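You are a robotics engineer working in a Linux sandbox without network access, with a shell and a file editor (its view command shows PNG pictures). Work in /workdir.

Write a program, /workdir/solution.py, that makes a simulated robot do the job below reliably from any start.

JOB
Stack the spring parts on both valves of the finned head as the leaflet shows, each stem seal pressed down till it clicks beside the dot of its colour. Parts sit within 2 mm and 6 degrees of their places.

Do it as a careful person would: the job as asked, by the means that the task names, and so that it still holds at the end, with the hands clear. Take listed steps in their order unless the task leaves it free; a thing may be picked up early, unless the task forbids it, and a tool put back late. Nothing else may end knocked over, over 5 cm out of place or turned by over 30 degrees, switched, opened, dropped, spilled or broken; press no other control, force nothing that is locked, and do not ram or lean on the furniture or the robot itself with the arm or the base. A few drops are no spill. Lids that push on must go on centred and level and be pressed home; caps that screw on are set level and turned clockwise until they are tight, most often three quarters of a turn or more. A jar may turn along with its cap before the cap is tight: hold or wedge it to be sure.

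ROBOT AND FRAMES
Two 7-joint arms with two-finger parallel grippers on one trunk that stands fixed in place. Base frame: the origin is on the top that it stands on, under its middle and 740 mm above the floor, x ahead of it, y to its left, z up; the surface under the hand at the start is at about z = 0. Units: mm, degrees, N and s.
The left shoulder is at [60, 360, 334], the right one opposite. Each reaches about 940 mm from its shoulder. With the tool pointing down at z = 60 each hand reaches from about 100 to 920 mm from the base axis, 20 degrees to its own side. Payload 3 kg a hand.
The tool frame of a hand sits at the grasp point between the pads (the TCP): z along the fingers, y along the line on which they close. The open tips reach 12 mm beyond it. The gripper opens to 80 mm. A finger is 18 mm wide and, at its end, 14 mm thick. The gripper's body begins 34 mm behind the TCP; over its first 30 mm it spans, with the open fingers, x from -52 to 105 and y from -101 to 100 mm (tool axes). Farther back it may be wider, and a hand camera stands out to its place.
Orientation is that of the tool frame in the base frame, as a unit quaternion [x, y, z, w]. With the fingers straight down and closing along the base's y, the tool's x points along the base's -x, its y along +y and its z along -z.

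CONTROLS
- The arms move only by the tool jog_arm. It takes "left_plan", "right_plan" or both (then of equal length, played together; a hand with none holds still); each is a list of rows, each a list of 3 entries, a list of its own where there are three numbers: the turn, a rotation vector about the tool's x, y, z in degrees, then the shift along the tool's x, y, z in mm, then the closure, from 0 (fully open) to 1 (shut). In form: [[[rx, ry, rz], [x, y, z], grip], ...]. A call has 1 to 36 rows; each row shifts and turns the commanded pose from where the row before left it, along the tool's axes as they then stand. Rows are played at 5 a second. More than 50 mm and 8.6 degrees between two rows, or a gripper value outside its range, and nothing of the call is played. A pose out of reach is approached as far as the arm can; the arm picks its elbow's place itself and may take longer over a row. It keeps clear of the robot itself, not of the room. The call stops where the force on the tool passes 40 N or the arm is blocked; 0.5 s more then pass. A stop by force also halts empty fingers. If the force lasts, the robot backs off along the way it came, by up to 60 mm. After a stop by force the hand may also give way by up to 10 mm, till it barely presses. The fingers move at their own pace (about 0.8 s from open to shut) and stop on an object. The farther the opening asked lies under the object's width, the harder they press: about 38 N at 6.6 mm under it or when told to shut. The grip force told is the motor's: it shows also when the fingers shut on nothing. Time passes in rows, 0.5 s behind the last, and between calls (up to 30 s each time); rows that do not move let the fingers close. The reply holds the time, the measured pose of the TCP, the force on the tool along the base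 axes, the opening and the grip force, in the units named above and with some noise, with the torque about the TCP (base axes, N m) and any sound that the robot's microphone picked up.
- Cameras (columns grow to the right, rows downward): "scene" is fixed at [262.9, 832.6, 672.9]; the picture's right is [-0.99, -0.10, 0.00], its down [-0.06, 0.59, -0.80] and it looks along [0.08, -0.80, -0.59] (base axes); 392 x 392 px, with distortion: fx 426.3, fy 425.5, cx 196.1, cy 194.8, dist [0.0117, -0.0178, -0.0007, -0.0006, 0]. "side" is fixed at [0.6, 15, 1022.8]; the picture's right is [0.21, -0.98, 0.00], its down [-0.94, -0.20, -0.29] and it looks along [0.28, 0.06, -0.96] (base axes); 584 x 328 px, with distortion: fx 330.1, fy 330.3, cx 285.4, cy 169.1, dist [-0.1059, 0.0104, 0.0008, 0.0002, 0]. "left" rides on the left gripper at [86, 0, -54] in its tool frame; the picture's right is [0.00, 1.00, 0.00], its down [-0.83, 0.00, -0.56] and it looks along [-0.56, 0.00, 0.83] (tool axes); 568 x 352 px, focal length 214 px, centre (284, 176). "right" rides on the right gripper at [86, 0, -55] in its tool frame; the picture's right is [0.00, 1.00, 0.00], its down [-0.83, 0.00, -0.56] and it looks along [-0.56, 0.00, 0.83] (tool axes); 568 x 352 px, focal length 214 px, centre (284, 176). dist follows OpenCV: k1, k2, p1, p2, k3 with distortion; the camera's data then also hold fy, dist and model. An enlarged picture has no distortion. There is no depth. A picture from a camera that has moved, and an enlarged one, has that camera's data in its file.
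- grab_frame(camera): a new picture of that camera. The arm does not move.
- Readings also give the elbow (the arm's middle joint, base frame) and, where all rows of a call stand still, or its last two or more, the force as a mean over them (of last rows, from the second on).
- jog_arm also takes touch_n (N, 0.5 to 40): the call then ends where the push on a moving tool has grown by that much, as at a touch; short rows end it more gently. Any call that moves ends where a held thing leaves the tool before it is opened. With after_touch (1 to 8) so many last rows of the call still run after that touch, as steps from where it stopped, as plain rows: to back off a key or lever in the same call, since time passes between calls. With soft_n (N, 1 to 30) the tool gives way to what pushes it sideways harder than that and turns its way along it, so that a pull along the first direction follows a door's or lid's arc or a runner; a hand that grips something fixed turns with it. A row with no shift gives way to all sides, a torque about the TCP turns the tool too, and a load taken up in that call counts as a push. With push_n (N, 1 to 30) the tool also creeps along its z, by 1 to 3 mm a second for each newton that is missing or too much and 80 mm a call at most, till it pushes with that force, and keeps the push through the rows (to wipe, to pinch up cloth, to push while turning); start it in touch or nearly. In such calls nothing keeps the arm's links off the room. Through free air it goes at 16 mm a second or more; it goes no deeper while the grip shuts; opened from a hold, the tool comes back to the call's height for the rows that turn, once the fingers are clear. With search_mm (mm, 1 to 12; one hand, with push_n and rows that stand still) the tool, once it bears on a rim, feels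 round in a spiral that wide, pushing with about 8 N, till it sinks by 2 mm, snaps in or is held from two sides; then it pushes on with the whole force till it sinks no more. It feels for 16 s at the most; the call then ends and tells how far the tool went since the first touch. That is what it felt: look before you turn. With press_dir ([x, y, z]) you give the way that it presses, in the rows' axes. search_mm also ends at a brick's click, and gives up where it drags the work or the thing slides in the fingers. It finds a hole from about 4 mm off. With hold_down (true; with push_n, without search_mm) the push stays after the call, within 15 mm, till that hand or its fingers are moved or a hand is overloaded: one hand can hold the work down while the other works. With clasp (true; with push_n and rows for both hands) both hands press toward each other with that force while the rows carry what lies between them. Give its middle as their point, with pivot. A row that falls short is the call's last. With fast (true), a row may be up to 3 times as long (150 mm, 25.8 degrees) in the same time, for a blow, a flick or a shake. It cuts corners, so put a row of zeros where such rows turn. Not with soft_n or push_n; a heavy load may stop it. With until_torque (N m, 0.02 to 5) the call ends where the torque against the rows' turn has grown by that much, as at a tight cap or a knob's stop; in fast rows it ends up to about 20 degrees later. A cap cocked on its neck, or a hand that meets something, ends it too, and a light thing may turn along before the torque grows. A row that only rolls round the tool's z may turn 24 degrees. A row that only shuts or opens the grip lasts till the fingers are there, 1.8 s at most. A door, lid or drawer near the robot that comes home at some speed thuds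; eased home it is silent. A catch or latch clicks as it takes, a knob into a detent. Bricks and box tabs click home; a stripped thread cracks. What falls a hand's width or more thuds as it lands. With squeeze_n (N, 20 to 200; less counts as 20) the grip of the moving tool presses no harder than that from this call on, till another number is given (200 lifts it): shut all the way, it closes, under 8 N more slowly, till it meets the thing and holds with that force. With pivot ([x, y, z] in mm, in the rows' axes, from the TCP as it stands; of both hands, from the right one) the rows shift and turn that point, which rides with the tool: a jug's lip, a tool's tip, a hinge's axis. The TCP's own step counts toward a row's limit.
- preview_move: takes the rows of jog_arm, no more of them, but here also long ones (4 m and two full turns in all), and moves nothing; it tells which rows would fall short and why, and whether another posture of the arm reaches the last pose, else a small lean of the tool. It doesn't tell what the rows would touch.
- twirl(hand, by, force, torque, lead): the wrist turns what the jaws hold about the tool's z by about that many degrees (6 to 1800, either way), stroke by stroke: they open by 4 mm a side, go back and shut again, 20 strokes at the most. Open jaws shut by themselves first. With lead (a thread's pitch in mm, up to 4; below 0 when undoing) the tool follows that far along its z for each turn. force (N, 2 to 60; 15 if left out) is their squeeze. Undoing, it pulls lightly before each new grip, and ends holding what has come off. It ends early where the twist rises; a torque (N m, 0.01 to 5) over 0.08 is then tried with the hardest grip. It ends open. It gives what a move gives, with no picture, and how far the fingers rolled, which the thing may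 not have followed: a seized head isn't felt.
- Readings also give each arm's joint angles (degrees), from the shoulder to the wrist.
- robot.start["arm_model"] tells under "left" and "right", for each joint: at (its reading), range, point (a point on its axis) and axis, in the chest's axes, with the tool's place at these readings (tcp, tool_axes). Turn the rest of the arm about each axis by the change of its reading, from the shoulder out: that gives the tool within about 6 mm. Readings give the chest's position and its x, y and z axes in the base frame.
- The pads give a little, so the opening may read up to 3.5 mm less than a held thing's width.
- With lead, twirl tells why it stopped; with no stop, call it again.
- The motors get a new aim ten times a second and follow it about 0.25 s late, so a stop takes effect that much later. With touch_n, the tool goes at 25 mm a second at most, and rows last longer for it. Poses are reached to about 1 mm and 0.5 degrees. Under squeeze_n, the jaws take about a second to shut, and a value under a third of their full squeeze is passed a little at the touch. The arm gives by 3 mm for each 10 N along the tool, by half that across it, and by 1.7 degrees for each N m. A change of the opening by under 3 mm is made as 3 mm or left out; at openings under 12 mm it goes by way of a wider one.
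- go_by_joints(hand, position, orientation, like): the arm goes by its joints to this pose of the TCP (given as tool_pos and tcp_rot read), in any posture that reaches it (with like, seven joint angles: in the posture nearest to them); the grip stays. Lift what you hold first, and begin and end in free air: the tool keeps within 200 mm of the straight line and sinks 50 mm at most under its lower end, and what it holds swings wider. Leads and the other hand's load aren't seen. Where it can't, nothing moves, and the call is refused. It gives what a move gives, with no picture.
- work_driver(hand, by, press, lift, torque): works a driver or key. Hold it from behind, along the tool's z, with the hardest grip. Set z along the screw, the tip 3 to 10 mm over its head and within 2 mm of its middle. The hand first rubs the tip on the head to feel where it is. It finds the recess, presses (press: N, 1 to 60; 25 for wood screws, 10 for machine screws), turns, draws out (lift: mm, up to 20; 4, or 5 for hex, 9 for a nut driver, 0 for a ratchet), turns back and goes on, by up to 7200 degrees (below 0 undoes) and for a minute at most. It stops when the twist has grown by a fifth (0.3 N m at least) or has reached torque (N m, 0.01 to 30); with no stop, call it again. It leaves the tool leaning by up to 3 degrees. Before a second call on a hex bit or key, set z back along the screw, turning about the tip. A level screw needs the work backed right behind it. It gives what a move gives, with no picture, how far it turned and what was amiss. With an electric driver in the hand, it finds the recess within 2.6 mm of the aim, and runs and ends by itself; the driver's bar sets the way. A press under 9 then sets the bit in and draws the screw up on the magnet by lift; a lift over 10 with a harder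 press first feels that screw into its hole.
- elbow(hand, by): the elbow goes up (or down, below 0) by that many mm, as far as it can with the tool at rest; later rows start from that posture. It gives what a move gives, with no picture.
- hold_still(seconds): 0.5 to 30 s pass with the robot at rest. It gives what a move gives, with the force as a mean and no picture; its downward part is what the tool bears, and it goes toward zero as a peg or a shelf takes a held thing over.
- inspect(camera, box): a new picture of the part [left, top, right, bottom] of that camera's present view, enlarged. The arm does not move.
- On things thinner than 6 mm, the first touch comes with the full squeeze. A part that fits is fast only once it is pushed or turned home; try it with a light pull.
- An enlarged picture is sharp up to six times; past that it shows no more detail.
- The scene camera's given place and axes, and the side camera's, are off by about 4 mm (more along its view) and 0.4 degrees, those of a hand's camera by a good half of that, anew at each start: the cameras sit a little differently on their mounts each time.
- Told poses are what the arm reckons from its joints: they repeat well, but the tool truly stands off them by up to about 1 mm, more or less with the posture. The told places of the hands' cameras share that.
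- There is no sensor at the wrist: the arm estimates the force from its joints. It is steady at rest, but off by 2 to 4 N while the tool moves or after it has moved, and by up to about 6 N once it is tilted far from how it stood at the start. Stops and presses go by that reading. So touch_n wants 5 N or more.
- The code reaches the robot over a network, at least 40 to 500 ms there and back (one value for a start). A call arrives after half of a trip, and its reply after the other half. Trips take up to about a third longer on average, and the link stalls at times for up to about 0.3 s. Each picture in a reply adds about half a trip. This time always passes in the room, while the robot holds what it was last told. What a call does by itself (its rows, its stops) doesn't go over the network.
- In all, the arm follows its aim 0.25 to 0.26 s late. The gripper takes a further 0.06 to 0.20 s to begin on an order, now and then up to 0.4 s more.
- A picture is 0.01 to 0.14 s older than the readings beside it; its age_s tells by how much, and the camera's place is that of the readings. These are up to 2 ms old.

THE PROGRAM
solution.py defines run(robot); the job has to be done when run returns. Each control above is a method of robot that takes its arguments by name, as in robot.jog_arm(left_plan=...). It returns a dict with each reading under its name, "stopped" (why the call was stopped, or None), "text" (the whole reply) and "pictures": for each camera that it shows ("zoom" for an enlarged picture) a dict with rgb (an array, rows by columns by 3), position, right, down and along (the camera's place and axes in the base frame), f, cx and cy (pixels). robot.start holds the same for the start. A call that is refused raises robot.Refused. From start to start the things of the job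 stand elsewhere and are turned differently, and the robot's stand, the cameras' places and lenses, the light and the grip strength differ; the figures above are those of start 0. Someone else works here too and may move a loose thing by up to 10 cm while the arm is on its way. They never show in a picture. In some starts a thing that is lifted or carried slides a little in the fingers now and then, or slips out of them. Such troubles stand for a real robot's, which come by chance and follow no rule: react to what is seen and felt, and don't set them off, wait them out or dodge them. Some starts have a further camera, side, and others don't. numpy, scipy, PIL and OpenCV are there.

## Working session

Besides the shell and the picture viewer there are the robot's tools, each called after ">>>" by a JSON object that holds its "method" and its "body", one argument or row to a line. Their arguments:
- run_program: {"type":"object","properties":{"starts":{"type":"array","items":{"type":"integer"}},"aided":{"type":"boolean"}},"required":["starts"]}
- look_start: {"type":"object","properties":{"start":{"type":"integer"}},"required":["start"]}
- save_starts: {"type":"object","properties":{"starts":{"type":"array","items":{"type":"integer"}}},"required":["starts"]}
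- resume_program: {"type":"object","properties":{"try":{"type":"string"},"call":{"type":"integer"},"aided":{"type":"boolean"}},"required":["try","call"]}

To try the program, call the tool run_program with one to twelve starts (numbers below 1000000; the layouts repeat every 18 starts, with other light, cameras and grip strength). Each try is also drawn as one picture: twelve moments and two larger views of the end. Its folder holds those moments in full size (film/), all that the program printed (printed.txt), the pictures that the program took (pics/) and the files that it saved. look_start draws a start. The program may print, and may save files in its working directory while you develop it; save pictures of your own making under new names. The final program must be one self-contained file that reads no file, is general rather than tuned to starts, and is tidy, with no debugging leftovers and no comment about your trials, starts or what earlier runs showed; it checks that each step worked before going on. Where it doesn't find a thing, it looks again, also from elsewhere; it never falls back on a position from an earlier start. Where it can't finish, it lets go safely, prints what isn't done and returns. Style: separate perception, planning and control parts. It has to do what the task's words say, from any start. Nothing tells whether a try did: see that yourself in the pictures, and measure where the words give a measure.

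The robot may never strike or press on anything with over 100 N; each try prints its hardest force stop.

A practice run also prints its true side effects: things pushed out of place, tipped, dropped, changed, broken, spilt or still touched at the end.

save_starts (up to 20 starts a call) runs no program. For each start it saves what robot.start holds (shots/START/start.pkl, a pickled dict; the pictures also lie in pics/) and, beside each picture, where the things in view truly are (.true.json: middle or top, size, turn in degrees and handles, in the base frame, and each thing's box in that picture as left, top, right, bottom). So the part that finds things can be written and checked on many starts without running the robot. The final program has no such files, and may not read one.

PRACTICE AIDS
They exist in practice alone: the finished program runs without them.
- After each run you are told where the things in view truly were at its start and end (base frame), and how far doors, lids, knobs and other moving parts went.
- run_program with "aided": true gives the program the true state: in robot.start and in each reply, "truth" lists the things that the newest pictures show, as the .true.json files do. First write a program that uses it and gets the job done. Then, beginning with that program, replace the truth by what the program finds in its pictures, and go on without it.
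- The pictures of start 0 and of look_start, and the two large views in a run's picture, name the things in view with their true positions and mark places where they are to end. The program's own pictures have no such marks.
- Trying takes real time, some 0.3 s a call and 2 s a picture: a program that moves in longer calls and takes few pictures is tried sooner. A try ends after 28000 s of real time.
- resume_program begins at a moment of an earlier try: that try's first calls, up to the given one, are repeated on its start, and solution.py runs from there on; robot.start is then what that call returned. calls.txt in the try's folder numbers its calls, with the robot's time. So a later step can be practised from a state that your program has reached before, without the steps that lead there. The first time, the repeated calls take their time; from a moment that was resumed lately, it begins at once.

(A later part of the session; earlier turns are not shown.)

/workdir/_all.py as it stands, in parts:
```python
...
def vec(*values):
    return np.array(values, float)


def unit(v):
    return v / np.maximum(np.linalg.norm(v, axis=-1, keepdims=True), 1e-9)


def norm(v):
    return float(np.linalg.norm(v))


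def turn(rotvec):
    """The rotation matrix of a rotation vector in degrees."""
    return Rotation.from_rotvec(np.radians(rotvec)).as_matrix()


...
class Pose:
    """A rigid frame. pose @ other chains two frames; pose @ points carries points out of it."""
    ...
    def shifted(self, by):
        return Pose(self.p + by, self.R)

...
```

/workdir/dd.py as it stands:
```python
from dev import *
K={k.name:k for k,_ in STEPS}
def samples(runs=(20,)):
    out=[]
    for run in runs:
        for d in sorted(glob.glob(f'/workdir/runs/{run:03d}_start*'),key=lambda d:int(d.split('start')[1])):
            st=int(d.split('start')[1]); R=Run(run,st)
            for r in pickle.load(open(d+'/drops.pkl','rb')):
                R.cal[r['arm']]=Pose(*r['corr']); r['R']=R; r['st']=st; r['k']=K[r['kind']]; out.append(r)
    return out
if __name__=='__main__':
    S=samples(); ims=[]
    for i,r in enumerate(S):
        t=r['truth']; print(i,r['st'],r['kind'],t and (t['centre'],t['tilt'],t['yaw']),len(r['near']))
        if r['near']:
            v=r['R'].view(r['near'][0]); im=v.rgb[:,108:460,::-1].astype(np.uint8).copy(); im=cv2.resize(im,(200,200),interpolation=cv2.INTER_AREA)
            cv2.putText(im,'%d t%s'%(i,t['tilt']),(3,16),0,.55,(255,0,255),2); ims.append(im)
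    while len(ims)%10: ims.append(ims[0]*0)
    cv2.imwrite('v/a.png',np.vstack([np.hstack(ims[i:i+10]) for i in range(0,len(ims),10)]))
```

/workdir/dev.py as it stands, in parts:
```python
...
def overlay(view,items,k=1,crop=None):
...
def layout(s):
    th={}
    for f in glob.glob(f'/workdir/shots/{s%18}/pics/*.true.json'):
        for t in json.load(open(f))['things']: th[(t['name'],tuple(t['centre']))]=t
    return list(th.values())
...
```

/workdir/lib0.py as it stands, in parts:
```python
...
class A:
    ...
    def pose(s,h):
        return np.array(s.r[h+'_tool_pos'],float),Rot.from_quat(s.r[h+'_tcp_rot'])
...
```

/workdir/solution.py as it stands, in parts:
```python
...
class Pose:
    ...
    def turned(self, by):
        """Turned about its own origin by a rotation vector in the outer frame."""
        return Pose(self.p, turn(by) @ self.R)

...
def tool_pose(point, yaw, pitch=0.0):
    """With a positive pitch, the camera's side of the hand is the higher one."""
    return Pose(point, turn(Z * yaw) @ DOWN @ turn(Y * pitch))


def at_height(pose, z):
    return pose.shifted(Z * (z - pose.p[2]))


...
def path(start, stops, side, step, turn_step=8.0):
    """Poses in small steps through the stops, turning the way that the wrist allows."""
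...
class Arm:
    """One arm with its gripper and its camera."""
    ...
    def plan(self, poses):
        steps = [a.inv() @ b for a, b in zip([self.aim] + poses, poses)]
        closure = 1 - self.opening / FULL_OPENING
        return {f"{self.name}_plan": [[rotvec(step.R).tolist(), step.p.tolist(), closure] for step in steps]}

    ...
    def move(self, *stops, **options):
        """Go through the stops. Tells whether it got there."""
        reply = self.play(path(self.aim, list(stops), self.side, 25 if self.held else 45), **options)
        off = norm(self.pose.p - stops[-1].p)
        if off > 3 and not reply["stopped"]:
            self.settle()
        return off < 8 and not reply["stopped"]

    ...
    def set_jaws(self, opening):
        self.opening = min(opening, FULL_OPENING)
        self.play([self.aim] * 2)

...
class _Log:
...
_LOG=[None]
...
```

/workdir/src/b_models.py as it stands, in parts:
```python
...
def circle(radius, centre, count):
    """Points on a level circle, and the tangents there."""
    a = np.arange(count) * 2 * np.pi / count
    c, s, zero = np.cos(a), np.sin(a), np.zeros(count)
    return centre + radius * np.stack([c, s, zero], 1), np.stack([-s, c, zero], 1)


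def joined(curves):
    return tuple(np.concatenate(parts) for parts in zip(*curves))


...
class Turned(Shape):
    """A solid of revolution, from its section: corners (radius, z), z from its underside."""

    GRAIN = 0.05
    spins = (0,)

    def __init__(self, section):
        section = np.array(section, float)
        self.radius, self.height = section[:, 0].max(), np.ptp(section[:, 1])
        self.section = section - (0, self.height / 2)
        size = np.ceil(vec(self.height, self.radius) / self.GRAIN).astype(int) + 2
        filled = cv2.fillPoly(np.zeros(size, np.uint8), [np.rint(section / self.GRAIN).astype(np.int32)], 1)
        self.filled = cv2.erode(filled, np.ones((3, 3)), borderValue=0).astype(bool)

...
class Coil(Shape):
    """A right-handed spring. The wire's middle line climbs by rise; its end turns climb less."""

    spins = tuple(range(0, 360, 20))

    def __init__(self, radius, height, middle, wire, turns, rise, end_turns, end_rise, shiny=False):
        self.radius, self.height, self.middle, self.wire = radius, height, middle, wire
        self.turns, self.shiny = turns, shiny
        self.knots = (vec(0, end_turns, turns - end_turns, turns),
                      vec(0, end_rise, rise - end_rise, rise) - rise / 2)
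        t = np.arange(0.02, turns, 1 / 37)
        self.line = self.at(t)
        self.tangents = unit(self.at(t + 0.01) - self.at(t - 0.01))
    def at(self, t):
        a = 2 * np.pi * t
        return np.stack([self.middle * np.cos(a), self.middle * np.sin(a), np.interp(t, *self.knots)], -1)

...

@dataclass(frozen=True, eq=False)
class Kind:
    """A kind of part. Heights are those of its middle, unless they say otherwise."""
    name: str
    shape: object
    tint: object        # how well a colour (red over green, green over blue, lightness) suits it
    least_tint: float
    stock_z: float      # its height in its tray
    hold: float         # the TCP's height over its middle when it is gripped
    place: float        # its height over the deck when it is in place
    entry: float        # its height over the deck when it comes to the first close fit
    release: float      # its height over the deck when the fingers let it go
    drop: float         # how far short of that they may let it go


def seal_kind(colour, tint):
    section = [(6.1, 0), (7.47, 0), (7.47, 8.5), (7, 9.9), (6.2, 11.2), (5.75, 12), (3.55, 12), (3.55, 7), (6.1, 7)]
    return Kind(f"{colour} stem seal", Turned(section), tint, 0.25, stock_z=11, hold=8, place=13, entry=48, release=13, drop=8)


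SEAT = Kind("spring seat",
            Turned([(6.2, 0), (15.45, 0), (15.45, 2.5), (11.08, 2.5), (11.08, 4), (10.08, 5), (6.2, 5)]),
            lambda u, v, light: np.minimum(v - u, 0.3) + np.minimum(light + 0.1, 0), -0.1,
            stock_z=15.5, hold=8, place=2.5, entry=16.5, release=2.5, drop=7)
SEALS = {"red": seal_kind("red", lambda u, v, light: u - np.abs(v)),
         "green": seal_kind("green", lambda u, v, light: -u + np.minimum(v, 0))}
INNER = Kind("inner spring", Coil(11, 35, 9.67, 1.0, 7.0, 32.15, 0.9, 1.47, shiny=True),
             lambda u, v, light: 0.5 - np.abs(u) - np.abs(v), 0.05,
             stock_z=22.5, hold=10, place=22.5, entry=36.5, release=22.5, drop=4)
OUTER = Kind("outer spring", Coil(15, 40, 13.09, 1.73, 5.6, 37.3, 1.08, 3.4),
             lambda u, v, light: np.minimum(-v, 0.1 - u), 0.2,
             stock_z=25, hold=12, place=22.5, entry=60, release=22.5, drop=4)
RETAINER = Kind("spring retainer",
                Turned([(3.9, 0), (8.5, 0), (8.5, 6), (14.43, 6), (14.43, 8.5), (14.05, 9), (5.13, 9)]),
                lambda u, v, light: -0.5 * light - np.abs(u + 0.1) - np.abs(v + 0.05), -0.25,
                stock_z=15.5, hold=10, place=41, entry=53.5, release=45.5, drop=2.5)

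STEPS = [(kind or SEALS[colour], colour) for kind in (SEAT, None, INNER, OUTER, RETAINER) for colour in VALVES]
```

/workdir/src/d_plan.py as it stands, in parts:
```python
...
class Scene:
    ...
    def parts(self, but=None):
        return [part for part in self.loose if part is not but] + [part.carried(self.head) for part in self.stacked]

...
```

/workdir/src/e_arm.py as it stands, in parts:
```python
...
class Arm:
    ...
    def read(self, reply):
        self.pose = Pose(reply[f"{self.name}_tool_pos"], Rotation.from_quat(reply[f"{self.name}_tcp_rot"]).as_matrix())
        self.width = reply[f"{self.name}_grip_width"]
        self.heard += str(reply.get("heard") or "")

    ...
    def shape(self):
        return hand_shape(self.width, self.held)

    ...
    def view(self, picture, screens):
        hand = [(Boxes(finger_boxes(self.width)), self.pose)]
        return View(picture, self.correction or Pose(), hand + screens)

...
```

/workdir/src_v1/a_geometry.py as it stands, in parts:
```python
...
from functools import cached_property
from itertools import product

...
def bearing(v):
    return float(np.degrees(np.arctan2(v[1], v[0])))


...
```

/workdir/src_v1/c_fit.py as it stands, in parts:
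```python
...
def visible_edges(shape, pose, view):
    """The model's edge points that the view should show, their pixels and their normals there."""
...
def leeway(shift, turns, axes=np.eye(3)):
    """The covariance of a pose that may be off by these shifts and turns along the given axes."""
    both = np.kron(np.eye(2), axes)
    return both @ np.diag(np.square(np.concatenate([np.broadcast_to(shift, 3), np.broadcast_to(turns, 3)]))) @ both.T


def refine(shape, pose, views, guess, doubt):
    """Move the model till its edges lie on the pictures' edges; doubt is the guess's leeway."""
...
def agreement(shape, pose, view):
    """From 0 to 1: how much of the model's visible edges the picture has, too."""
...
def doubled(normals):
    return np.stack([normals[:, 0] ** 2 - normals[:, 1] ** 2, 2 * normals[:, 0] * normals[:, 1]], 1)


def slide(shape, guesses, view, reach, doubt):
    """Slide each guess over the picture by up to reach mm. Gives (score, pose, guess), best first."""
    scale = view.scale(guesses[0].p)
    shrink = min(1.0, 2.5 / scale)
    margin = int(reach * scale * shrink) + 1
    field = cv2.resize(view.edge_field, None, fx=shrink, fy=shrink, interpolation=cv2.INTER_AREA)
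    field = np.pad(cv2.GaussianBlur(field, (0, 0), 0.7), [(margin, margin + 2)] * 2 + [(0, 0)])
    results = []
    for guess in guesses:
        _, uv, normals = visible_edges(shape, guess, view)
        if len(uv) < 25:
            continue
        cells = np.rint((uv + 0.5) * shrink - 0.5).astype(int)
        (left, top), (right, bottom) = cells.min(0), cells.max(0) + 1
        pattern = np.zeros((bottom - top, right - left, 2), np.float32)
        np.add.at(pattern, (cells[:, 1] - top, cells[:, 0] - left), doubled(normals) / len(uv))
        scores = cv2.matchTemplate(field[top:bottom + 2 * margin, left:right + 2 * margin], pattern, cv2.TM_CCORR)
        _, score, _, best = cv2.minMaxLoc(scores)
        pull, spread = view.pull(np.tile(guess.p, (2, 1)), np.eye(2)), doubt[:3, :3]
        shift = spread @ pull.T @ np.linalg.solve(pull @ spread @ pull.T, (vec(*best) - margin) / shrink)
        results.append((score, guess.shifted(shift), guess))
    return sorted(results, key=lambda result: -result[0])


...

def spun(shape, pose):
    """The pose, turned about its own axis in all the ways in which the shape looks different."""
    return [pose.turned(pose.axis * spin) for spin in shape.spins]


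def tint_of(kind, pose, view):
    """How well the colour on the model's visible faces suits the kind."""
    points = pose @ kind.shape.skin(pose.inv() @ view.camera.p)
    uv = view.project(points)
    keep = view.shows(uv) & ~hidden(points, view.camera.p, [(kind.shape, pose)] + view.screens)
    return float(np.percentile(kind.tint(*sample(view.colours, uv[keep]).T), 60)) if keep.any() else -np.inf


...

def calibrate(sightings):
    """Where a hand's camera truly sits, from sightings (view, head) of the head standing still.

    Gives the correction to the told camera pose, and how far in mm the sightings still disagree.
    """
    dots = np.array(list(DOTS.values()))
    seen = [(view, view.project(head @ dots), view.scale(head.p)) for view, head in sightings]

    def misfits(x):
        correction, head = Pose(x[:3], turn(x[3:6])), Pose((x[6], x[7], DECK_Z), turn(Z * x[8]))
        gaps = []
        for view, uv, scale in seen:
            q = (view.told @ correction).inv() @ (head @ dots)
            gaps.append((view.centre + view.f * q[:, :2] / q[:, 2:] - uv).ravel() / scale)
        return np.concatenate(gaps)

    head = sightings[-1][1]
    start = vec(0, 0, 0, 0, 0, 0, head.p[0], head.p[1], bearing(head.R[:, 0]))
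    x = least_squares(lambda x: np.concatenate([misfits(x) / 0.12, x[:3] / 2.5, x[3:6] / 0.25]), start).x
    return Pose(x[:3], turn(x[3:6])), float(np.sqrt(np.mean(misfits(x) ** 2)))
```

```bash
cd /workdir && python - <<'E'
def sub(f,a,b,n=1):
    s=open(f).read(); assert s.count(a)>=1,(f,a); open(f,'w').write(s.replace(a,b,n))
B,C,D,E,F='src/b_models.py src/c_fit.py src/d_plan.py src/e_arm.py src/f_job.py'.split()
s=open(C).read()
a=s.index("def slide("); b=s.index("def spun(")
s=s[:a]+'''@dataclass
class Fit:
    pose: Pose
    score: float


def best_of(fits, count):
    return sorted(fits, key=lambda fit: -fit.score)[:count]


def slide(shape, guesses, view, reach, doubt, sharpness=2.5):
    """For each guess, the best fit within reach mm in the picture, blurred to that many pixels per mm."""
    scale = view.scale(guesses[0].p)
    shrink = min(1.0, sharpness / scale)
    margin = int(reach * scale * shrink) + 1
    field = cv2.resize(view.edge_field, None, fx=shrink, fy=shrink, interpolation=cv2.INTER_AREA)
    field = np.pad(cv2.GaussianBlur(field, (0, 0), 0.7), [(margin, margin + 2)] * 2 + [(0, 0)])
    fits = []
    for guess in guesses:
        _, uv, normals = visible_edges(shape, guess, view)
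        if len(uv) < 25:
            fits.append(Fit(guess, 0.0))
            continue
        cells = np.rint((uv + 0.5) * shrink - 0.5).astype(int)
        (left, top), (right, bottom) = cells.min(0), cells.max(0) + 1
        pattern = np.zeros((bottom - top, right - left, 2), np.float32)
        np.add.at(pattern, (cells[:, 1] - top, cells[:, 0] - left), doubled(normals) / len(uv))
        scores = cv2.matchTemplate(field[top:bottom + 2 * margin, left:right + 2 * margin], pattern, cv2.TM_CCORR)
        _, score, _, best = cv2.minMaxLoc(scores)
        pull, spread = view.pull(np.tile(guess.p, (2, 1)), np.eye(2)), doubt[:3, :3]
        shift = spread @ pull.T @ np.linalg.solve(pull @ spread @ pull.T, (vec(*best) - margin) / shrink)
        fits.append(Fit(guess.shifted(shift), score))
    return fits


def locate(shape, guesses, view, reach, doubt, tries=4):
    """The best fit of the model near any of the guesses."""
    rough = sorted(zip(slide(shape, guesses, view, reach, doubt), guesses), key=lambda pair: -pair[0].score)
    poses = [refine(shape, fit.pose, [view], guess, doubt) for fit, guess in rough[:tries]]
    return best_of([Fit(pose, agreement(shape, pose, view)) for pose in poses], 1)[0]


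def triangulate(shape, guesses, views, reach, sharpness):
    """For each guess, the fit where its matches in two views meet."""
    eyes = np.array([view.camera.p for view in views])
    fits = []
    for pair in zip(*[slide(shape, guesses, view, reach, leeway(1, 1), sharpness) for view in views]):
        rays = unit(np.array([fit.pose.p for fit in pair]) - eyes)
        lengths = np.linalg.lstsq(rays.T * (1, -1), eyes[1] - eyes[0], rcond=None)[0]
        ends = eyes + rays * lengths[:, None]
        score = np.mean([fit.score for fit in pair]) / (1 + (norm(ends[1] - ends[0]) * sharpness / 6) ** 2)
        fits.append(Fit(Pose(ends.mean(0), pair[0].pose.R), score))
    return fits


def attitudes(shape):
    """Orientations all round, close enough together that one of them looks like the thing."""
    step, spins = shape.attitude_step, shape.spins[::6]
    return [turn(Z * direction) @ turn(Y * tilt) @ turn(Z * spin)
            for tilt in np.arange(0, shape.most_tilt + 1, step)
            for direction in np.linspace(0, 360, 1 + int(360 / step * np.sin(np.radians(tilt))), endpoint=False)
            for spin in spins]


def pin_down(shape, spot, views):
    """The best fit, in two views, of a part that lies near the spot in any attitude."""
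    fits = triangulate(shape, [Pose(spot, R) for R in attitudes(shape)], views, 18, 1.3)
    for count, angle, reach, sharpness in ((14, 0.45, 3, 1.8), (6, 0.25, 2, 2.5), (4, 0.12, 2, 2.5)):
        turns = [turn(vec(x, y, 0) * angle * shape.attitude_step) for x, y in product((0, -1, 1), repeat=2)]
        fits = [best_of(triangulate(shape, [Pose(fit.pose.p, fit.pose.R @ R) for R in turns], views, reach, sharpness), 1)[0]
                for fit in best_of(fits, count)]
    starts = [fit for rough in best_of(fits, 3)
              for fit in best_of(triangulate(shape, spun(shape, rough.pose), views, 6, 2.5), 2)]
    poses = [refine(shape, fit.pose, views, fit.pose, leeway(2, (6, 6, 15), fit.pose.R)) for fit in starts]
    return best_of([Fit(pose, np.mean([agreement(shape, pose, view) for view in views])) for pose in poses], 1)[0]


'''+s[b:]
open(C,'w').write(s)
sub(B,"    spins = (0,)\n","    spins, most_tilt, attitude_step = (0,), 180, 15\n")
sub(B,"    spins = tuple(range(0, 360, 20))\n","    spins, most_tilt, attitude_step = tuple(range(0, 360, 20)), 90, 15\n")
E
cat > t_e.py <<'E'
from dd import *
import time,sys
from multiprocessing import Pool
cv2.setNumThreads(1)
S=samples()
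def one(i):
    r=S[i]; t=r['truth']; k=r['k']
    if len(r['near'])<2: return None
    scr=[(K[n].shape,Pose(p,R)) for n,p,R in r['loose']]
    vs=[r['R'].view(n,scr) for n in r['near']]; t0=time.time()
    spot=r['aim'].copy(); spot[2]=k.stock_z
    spot=spot+ (np.array(t['centre'])-vs[0].camera.p)*0
    f=pin_down(k.shape,spot,vs); c=np.array(t['centre'])
    lean=f.pose.lean; 
    if isinstance(k.shape,Coil): lean=min(lean,180-lean)
    e=norm(f.pose.p-c); bad=e>1.6 or abs(lean-t['tilt'])>5
    im=np.hstack([cv2.resize(overlay(v,[(k.shape,f.pose)],1,k.shape.extent+5),(200,200),interpolation=cv2.INTER_AREA) for v in vs]); cv2.putText(im,str(i),(3,16),0,.55,(0,0,255),2)
    return bad,'%d %s s %.2f tint %.2f err %s lean %.0f/%d %.1fs'%(i,k.name,f.score,np.mean([tint_of(k,f.pose,v) for v in vs]),(f.pose.p-c).round(1),lean,t['tilt'],time.time()-t0),im,f
if __name__=='__main__':
    with Pool(os.cpu_count()) as p: out=p.map(one,range(len(S)))
    pickle.dump({i:(o[3].pose.p,o[3].pose.R,o[0]) for i,o in enumerate(out) if o},open('pins.pkl','wb'))
    ims=[]
    for o in out:
        if o and (o[0] or len(sys.argv)>1): print('BAD' if o[0] else '   ',o[1])
        if o and o[0]: ims.append(o[2])
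    print(sum(bool(o and o[0]) for o in out),'bad of',sum(bool(o) for o in out),'least good score',min(o[3].score for o in out if o and not o[0]))
    if ims:
        while len(ims)%4: ims.append(ims[0]*0)
        cv2.imwrite('v/a.png',np.vstack([np.hstack(ims[i:i+4]) for i in range(0,len(ims),4)]))
E
nproc; time OMP_NUM_THREADS=1 python t_e.py all
```

```text
2
    0 spring seat s 0.78 tint 0.25 err [ 0.5 -0.   0.2] lean 20/20 2.8s
    1 red stem seal s 0.70 tint 0.62 err [0.4 0.6 0.9] lean 0/0 2.5s
    3 green stem seal s 0.69 tint 0.77 err [0.4 0.8 0.8] lean 0/0 2.4s
    4 spring retainer s 0.81 tint 0.26 err [ 0.9  0.7 -0. ] lean 22/22 2.4s
    5 spring retainer s 0.73 tint 0.19 err [-0.7 -0.9  0. ] lean 0/0 2.8s
    6 spring seat s 0.79 tint 0.12 err [-0.3 -1.   0.6] lean 32/32 2.9s
    7 spring seat s 0.79 tint 0.19 err [-0.1 -0.3 -0. ] lean 1/0 3.0s
    8 green stem seal s 0.63 tint 0.86 err [ 0.1 -0.3  0.6] lean 177/178 2.2s
    9 spring retainer s 0.62 tint 0.20 err [ 0.5 -0.5  1.1] lean 21/21 2.3s
    10 outer spring s 0.69 tint 0.41 err [ 0.3 -1.   0.5] lean 89/90 4.8s
    11 inner spring s 0.42 tint 0.47 err [ 0.3 -0.9  0. ] lean 89/90 4.3s
    12 outer spring s 0.70 tint 0.39 err [ 0.3 -0.9  0.5] lean 90/90 5.4s
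    13 spring seat s 0.76 tint 0.25 err [0.7 1.1 0.5] lean 158/158 3.1s
    14 green stem seal s 0.57 tint 0.70 err [1.  0.4 0.6] lean 2/0 3.0s
    15 spring retainer s 0.73 tint 0.21 err [1.1 0.1 0.3] lean 48/48 3.0s
    16 spring retainer s 0.73 tint 0.19 err [-0.2  0.8 -0.6] lean 24/24 2.9s
    17 red stem seal s 0.56 tint 0.91 err [ 0.5  1.1 -0.4] lean 46/48 2.7s
    18 spring seat s 0.78 tint 0.22 err [0.4 0.5 0.2] lean 33/34 2.9s
    19 outer spring s 0.62 tint 0.40 err [-0.3  1.2  0.2] lean 1/0 5.5s
BAD 20 inner spring s 0.61 tint 0.41 err [-0.5  1.6 -0.3] lean 2/0 4.1s
    22 green stem seal s 0.73 tint 0.97 err [-0.2  0.7 -0.2] lean 28/28 2.8s
    23 spring retainer s 0.73 tint 0.07 err [ 0.3  0.1 -0.2] lean 0/0 2.9s
    24 red stem seal s 0.60 tint 0.83 err [0.2 0.3 1. ] lean 113/114 2.5s
    25 spring seat s 0.79 tint 0.30 err [ 0.6  0.8 -0.1] lean 0/0 3.0s
    26 spring seat s 0.76 tint 0.28 err [0.5 0.6 0. ] lean 34/34 2.8s
BAD 27 inner spring s 0.48 tint 0.19 err [-0.8  1.  -1.4] lean 83/81 4.9s
    28 inner spring s 0.50 tint 0.39 err [-0.4  0.   0.2] lean 89/90 4.8s
    29 outer spring s 0.73 tint 0.40 err [-0.   0.1  0.7] lean 90/90 5.5s
    30 outer spring s 0.74 tint 0.41 err [-0.8  0.4 -0.4] lean 90/90 5.4s
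    31 green stem seal s 0.73 tint 1.38 err [0.5 0.3 0.1] lean 28/28 2.9s
    32 spring retainer s 0.73 tint 0.25 err [ 1.1 -0.7  0.9] lean 37/36 2.9s
    33 red stem seal s 0.76 tint 0.51 err [ 0.7 -1.   0.1] lean 16/16 2.7s
BAD 34 spring retainer s 0.64 tint 0.28 err [0.7 0.5 1.8] lean 8/8 2.9s
    35 spring seat s 0.78 tint 0.25 err [0.7 0.5 0.5] lean 34/35 2.8s
    36 outer spring s 0.70 tint 0.41 err [-1.1  0.3  0.5] lean 0/0 5.3s
    37 outer spring s 0.72 tint 0.41 err [-0.4 -0.3  0.7] lean 0/0 5.1s
    38 spring seat s 0.67 tint 0.22 err [-0.1  0.  -0.1] lean 33/34 3.0s
    39 spring seat s 0.65 tint 0.28 err [-0.   0.2 -0.1] lean 10/11 3.0s
    40 green stem seal s 0.67 tint 0.73 err [ 0.4  0.7 -0.6] lean 17/17 2.7s
    41 red stem seal s 0.52 tint 0.96 err [-0.7  0.6 -0.5] lean 115/114 2.5s
    42 spring retainer s 0.66 tint 0.11 err [-0.1  0.4  0.3] lean 12/11 2.8s
    43 inner spring s 0.61 tint 0.39 err [-0.3 -0.4  1.2] lean 0/0 4.8s
    44 outer spring s 0.75 tint 0.41 err [ 0.  -0.  -0.2] lean 0/0 5.9s
    45 inner spring s 0.52 tint 0.44 err [ 0.5 -0.7  0.7] lean 80/78 4.5s
    46 outer spring s 0.72 tint 0.41 err [-0.3 -0.4  0.3] lean 0/0 4.8s
BAD 47 red stem seal s 0.55 tint 0.78 err [1.  0.8 1. ] lean 89/90 2.5s
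    48 green stem seal s 0.62 tint 0.66 err [1.4 0.7 0.2] lean 1/0 2.6s
    49 spring retainer s 0.62 tint 0.22 err [1.3 0.6 0.2] lean 0/0 2.8s
BAD 50 spring retainer s 0.53 tint 0.21 err [ 2.1  0.7 -0.5] lean 2/0 2.8s
    51 spring seat s 0.71 tint 0.19 err [ 1.3 -0.2 -0.4] lean 11/11 2.8s
    52 spring seat s 0.65 tint 0.20 err [ 1.2 -0.6 -0.9] lean 17/17 2.7s
    54 inner spring s 0.52 tint 0.46 err [-0.1  0.9  0.8] lean 90/90 4.5s
    55 inner spring s 0.51 tint 0.46 err [ 0.3  0.6 -0.1] lean 89/90 4.3s
    56 outer spring s 0.76 tint 0.43 err [-0.2  0.4  0.3] lean 0/0 4.6s
    57 spring seat s 0.83 tint 0.26 err [-0.3 -0.2 -0. ] lean 0/0 2.8s
    58 green stem seal s 0.63 tint 0.60 err [-0.5  0.7  0.4] lean 1/0 2.5s
    59 red stem seal s 0.72 tint 0.64 err [-0.6  0.1  0.7] lean 0/0 2.4s
    60 spring retainer s 0.66 tint 0.31 err [-0.2 -0.   0.4] lean 39/39 2.5s
    61 spring seat s 0.80 tint 0.24 err [-0.5  0.6  0.4] lean 10/10 2.6s
    62 spring retainer s 0.73 tint 0.29 err [-1.1  0.   0.5] lean 0/0 2.5s
5 bad of 60 least good score 0.42489498792764907
real	1m51.189s
user	3m23.058s
sys	0m0.139s
```

```bash
cd /workdir && python - <<'E'
def sub(f,a,b,n=1):
    s=open(f).read(); assert s.count(a)>=1,(f,a); open(f,'w').write(s.replace(a,b,n))
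B,C,D,E,F='src/b_models.py src/c_fit.py src/d_plan.py src/e_arm.py src/f_job.py'.split()
sub(B,'''STEPS = [''','''
class Tray(Shape):
    """A tray: origin under its middle, x along it. Rows of two pegs hold the parts."""

    HALF, RIM, FLOOR = vec(90, 65), 10.0, 5.0
    radius, height = 0.0, 0.0

    def __init__(self, *rows):
        """Each row is its x, its kinds, and the radius and the top of each step of its pegs."""
        self.slots = [(vec(x, y, 0), kinds) for x, kinds, _ in rows for y in (-28, 28)]
        self.steps = [(vec(x, y, top), radius) for x, _, steps in rows for y in (-28, 28) for radius, top in steps]

    def inside(self, q):
        return np.zeros(q.shape[:-1], bool)

    def outline(self, inset, corner):
        """Points and tangents along the rim's top, that far in from its outside, but for the corners."""
        curves = []
        for (along, across), side in product(((0, 1), (1, 0)), (-1, 1)):
            t, tangent = np.arange(corner - self.HALF[along], self.HALF[along] - corner + 1, 2.5), np.eye(3)[along]
            points = t[:, None] * tangent + side * (self.HALF[across] - inset) * np.eye(3)[across] + self.RIM * Z
            curves.append((points, np.tile(tangent, (len(t), 1))))
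        return joined(curves)

    def edges(self, eye, up):
        return joined([self.outline(0, 12), self.outline(3, 12)] + [circle(r, top, 20) for top, r in self.steps])

    def points(self):
        """Points on all that stands out of its floor."""
        return np.concatenate([self.outline(0, 3)[0], self.outline(3, 3)[0]]
                              + [circle(r, top, 16)[0] for top, r in self.steps])


TRAYS = [Tray((-55, [SEAT], [(10.5, 13), (6, 18)]), (0, list(SEALS.values()), [(5.5, 10), (3.5, 17)]),
              (55, [RETAINER], [(10.5, 11), (3.6, 18)])),
         Tray((-35, [INNER], [(8.3, 15)]), (35, [OUTER], [(11, 15)]))]

STEPS = [''')
sub(C,'''def calibrate(sightings):''','''def tray_guesses(tray, parts):
    """Poses of the tray that put any two of the parts on pegs of their kinds."""
    seats = [(part.pose.p * (1, 1, 0), slot) for part in parts for slot, kinds in tray.slots
             if part.kind in kinds and part.pose.lean < 5]
    guesses = []
    for (a, slot_a), (b, slot_b) in combinations(seats, 2):
        if norm(a - b) > 40 and abs(norm(a - b) - norm(slot_a - slot_b)) < 3:
            frame = turn(Z * (bearing(b - a) - bearing(slot_b - slot_a)))
            guesses.append(Pose((a + b - frame @ (slot_a + slot_b)) / 2, frame))
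    return guesses


def calibrate(sightings):''')
sub('src/a_geometry.py',"from itertools import product","from itertools import combinations, product")
E
cat > t_t.py <<'E'
from dd import *
S=samples()
print([t for t in layout(5) if 'tray' in t['name']])
ims=[]
for i in (0,3,26,24,60,50,12,30,44,54):
    r=S[i]; k=r['k']; tr=TRAYS[k in (INNER,OUTER)]; nm='spring tray' if k in (INNER,OUTER) else 'seal tray'
    t=[x for x in r['all'] if x['name']==nm]
    if not t: print(i,'no truth'); continue
    t=t[0]; v=r['R'].view(r['near'][0],[(K[n].shape,Pose(p,R)) for n,p,R in r['loose']])
    g=[Pose((*t['centre'][:2],0),turn(Z*(t['yaw']+180*(k not in (INNER,OUTER)))))]
    f=locate(tr,g,v,3,leeway((5,5,.1),(.01,.01,2))); print(i,f.score,f.pose.p-g[0].p)
    ims.append(overlay(v,[(tr,f.pose)]))
while len(ims)%3: ims.append(ims[0]*0)
cv2.imwrite('v/a.png',np.vstack([np.hstack(ims[i:i+3]) for i in range(0,len(ims),3)]))
E
python t_t.py
```

```text
[{'name': 'seal tray', 'centre': [300.0, 210.0, 9.0], 'size': [180.0, 130.0, 18.0], 'yaw': -90.0, 'tilt': 0, 'foot_top_z': [0.0, 18.0]}, {'name': 'spring tray', 'centre': [277.0, -222.0, 8.0], 'size': [180.0, 130.0, 15.0], 'yaw': -87.0, 'tilt': 0, 'foot_top_z': [0.0, 15.0]}]
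0 0.487003489861865 [-0.3   0.26 -0.  ]
3 0.4795885320608986 [0.38 1.23 0.  ]
26 0.4905983915205612 [-0.15  0.41 -0.  ]
24 0.3334414430193853 [ 0.06 -0.22  0.  ]
60 0.6605390442689087 [-0.78 -0.36 -0.  ]
50 0.24843847934005514 [1.36 0.55 0.  ]
12 0.5983528651236235 [ 0.7  -0.46  0.03]
30 0.4646110810230565 [-0.42  1.72 -0.  ]
44 0.6165871604700682 [ 0.32 -0.96 -0.  ]
54 0.6721865164916765 [1.86 0.72 0.  ]
```

View /workdir/v/a.png

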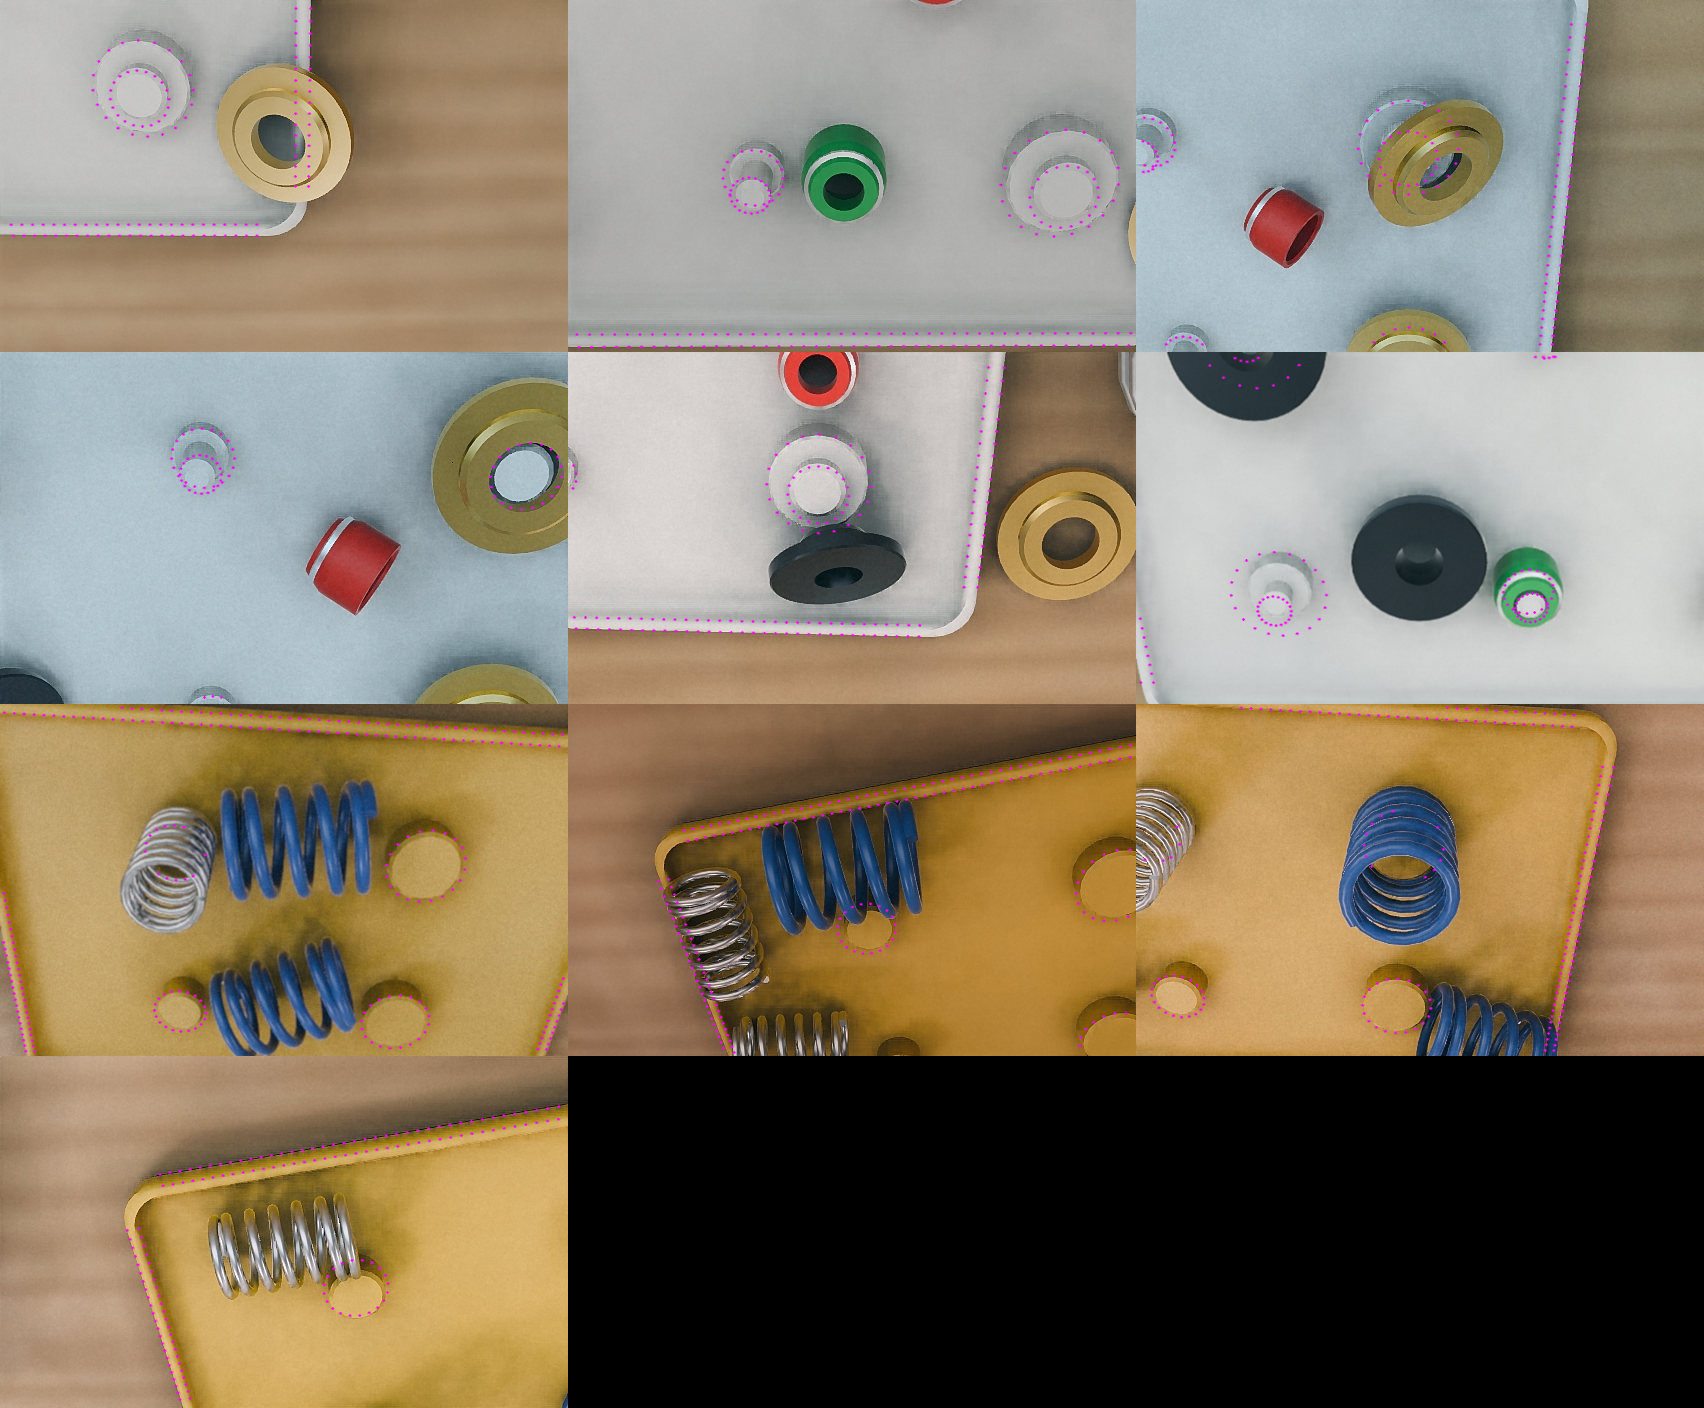

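```bash
cd /workdir && python - <<'E'
def sub(f,a,b,n=1):
    s=open(f).read(); assert s.count(a)>=1,(f,a); open(f,'w').write(s.replace(a,b,n))
B='src/b_models.py'
sub(B,"[(10.5, 13), (6, 18)]","[(10, 13), (5.7, 18)]"); sub(B,"[(5.5, 10), (3.5, 17)]","[(5.3, 10), (3, 17)]")
sub(B,"[(10.5, 11), (3.6, 18)]","[(7.5, 11), (3, 18)]"); sub(B,"[(8.3, 15)]","[(7.6, 15)]"); sub(B,"[(11, 15)]","[(10.3, 15)]")
E
cat > t_h.py <<'E'

def run(robot):
    _LOG[0]=L=_Log(robot)
    try:
        A,B=Arm(L,'right'),Arm(L,'left')
        for a in (A,B): a.move(at_height(a.aim,420))
        def home():
            for a in (B,A): a.move(tool_pose((400,-280*a.side,400),0))
        def pv(a,stops):
            return L.preview_move(**a.plan(path(a.aim,stops,a.side,60,12)))['text'][:150]
        def st(a): r=L.items[-1][2]; return '%s el %s j %s'%(a.name,np.round(r[a.name+'_elbow']),np.round(r[a.name+'_joint angles']))
        M=vec(320,0,250)
        for G,T,lean,yg,yt,gap,off,w in ((B,A,45,90,90,11.6,10.2,15),(A,B,45,90,90,13,13,22),(A,B,90,-25,65,8,10,30),(A,B,90,65,-25,8,10,30),(B,A,90,0,90,11.6,13.2,15),(B,A,90,20,20,11.6,13.2,15)):
            home(); print('--',G.name,'gives',lean,yg,yt)
            t=tool_pose(M,yt*T.side).turned(X*lean*T.side); g=tool_pose(M,yg*G.side).turned(X*lean*G.side)
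            g=g.shifted(t.axis*off); t=t.shifted(-t.axis*gap)
            G.opening=w; T.opening=w+12
            print(G.move(g.shifted(-g.axis*70),g),st(G))
            print(T.move(t.shifted(-t.axis*70)),st(T)); v=pv(T,[t]); print(v)
            if 'every' in v:
                print(T.move(t,touch_n=8),st(T)); L.grab_frame(camera='scene'); L.grab_frame(camera=T.name)
                T.set_jaws(w); G.set_jaws(w+12); print(pv(G,[g.shifted(-g.axis*70)]), G.move(g.shifted(-g.axis*70)))
            T.move(t.shifted(-t.axis*70)); G.move(g.shifted(-g.axis*70))
        home(); print(st(A),st(B))
    finally:
        _pk.dump(L.items,open('log.pkl','wb'))
E
cat src/[a-z]_*.py t_h.py > solution.py && python -c "import solution"
```

```text
(no output)
```

>>> {"method": "run_program", "body": {
  "starts": [2]
}}

```text
start 2: the program ran to its end; ended at 171 s after 88 calls; force stops 0; side effects: none; picture: runs/021_start2/film.png
truly, at the start (base frame, mm): finned head middle [314.0, 0.0, 54.0], turned -151.0 degrees; spring seat middle [272.0, 155.0, 16.0], turned -90.0 degrees; inner spring middle [270.0, -237.0, 23.0], turned -80.0 degrees; outer spring middle [282.0, -306.0, 25.0], turned -80.0 degrees; spring retainer middle [272.0, 265.0, 16.0], turned -90.0 degrees; spring seat middle [328.0, 155.0, 16.0], turned -90.0 degrees; inner spring middle [325.0, -227.0, 23.0], turned -80.0 degrees; outer spring middle [337.0, -296.0, 25.0], turned -80.0 degrees; spring retainer middle [328.0, 265.0, 16.0], turned -90.0 degrees; green stem seal middle [272.0, 210.0, 11.0], turned -90.0 degrees; red stem seal middle [328.0, 210.0, 11.0], turned -90.0 degrees; spring leaflet middle [548.0, -49.0, 133.0], turned -88.0 degrees; spring tray middle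 [304.0, -267.0, 8.0], turned -80.0 degrees; seal tray middle [300.0, 210.0, 9.0], turned -90.0 degrees
truly, at the end (base frame, mm): finned head middle [314.0, 0.0, 54.0], turned -151.0 degrees; spring seat middle [272.0, 155.0, 16.0], turned -90.0 degrees; inner spring middle [270.0, -237.0, 23.0], turned -80.0 degrees; outer spring middle [282.0, -306.0, 25.0], turned -80.0 degrees; spring retainer middle [272.0, 265.0, 16.0], turned -90.0 degrees; spring seat middle [328.0, 155.0, 16.0], turned -90.0 degrees; inner spring middle [325.0, -227.0, 23.0], turned -80.0 degrees; outer spring middle [337.0, -296.0, 25.0], turned -80.0 degrees; spring retainer middle [328.0, 265.0, 16.0], turned -90.0 degrees; green stem seal middle [272.0, 210.0, 11.0], turned -90.0 degrees; red stem seal middle [328.0, 210.0, 11.0], turned -90.0 degrees; spring tray middle [304.0, -267.0, 8.0], turned -80.0 degrees; seal tray middle [300.0, 210.0, 9.0], turned -90.0 degrees; spring leaflet middle [548.0, -49.0, 133.0], turned -88.0 degrees
-- left gives 45 90 90
True left el [ 89. 397. 657.] j [  79.  -19.  -26.  158.   84.   18. -116.]
True right el [  60. -523.  617.] j [ 74. -42. -32. 168.  33.  19. -76.]
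every row is in reach
True right el [ 155. -470.  626.] j [104. -33. -52. 163.  46.   4. -87.]
every row is in reach True
-- right gives 45 90 90
True right el [ 177. -466.  620.] j [111. -34. -59. 163.  51.   0. -94.]
True left el [ 20. 485. 633.] j [ 61. -37. -17. 166.  52.  25. -89.]
every row is in reach
True left el [ 84. 415. 655.] j [  78.  -22.  -25.  159.   76.   18. -108.]
every row is in reach True
-- right gives 90 -25 65
True right el [ 115. -352.  656.] j [ 66.  -7. -34. 163. 118.  76. -48.]
True left el [107. 420. 652.] j [  69.  -16.  -52.  168.  103.   72. -138.]
every row is in reach
True left el [120. 361. 655.] j [  77.   -8.  -46.  163.  118.   74. -138.]
every row is in reach True
-- right gives 90 65 -25
True right el [ 272. -599.  403.] j [ 117.  -78.  -90.  156.  108.   12. -167.]
True left el [ 92. 375. 659.] j [ 41. -11. -23. 169. 106.  80. -46.]
every row is in reach
True left el [108. 340. 656.] j [ 48.  -6. -16. 163. 120.  77. -47.]
every row is in reach True
-- left gives 90 0 90
True left el [112. 352. 656.] j [ 61.  -7. -30. 164. 118.  76. -72.]
True right el [ 171. -666.  361.] j [  95.  -85.  -91.  172.   59.    6. -150.]
every row is in reach
True right el [ 273. -603.  378.] j [ 116.  -82.  -90.  156.  108.    7. -194.]
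every row is in reach True
-- left gives 90 20 20
True left el [120. 362. 655.] j [ 76.  -8. -45. 163. 117.  74. -93.]
True right el [ 105. -424.  651.] j [ 69. -17. -53. 169. 102.  72. -92.]
every row is in reach
True right el [ 120. -364.  655.] j [ 77.  -9. -46. 163. 117.  74. -93.]
every row is in reach True
right el [ -69. -383.  633.] j [ 11. -38.   2. 144.   1.  74.  12.] left el [-69. 381. 633.] j [ 11. -38.   2. 144.   1.  74.  12.]
```

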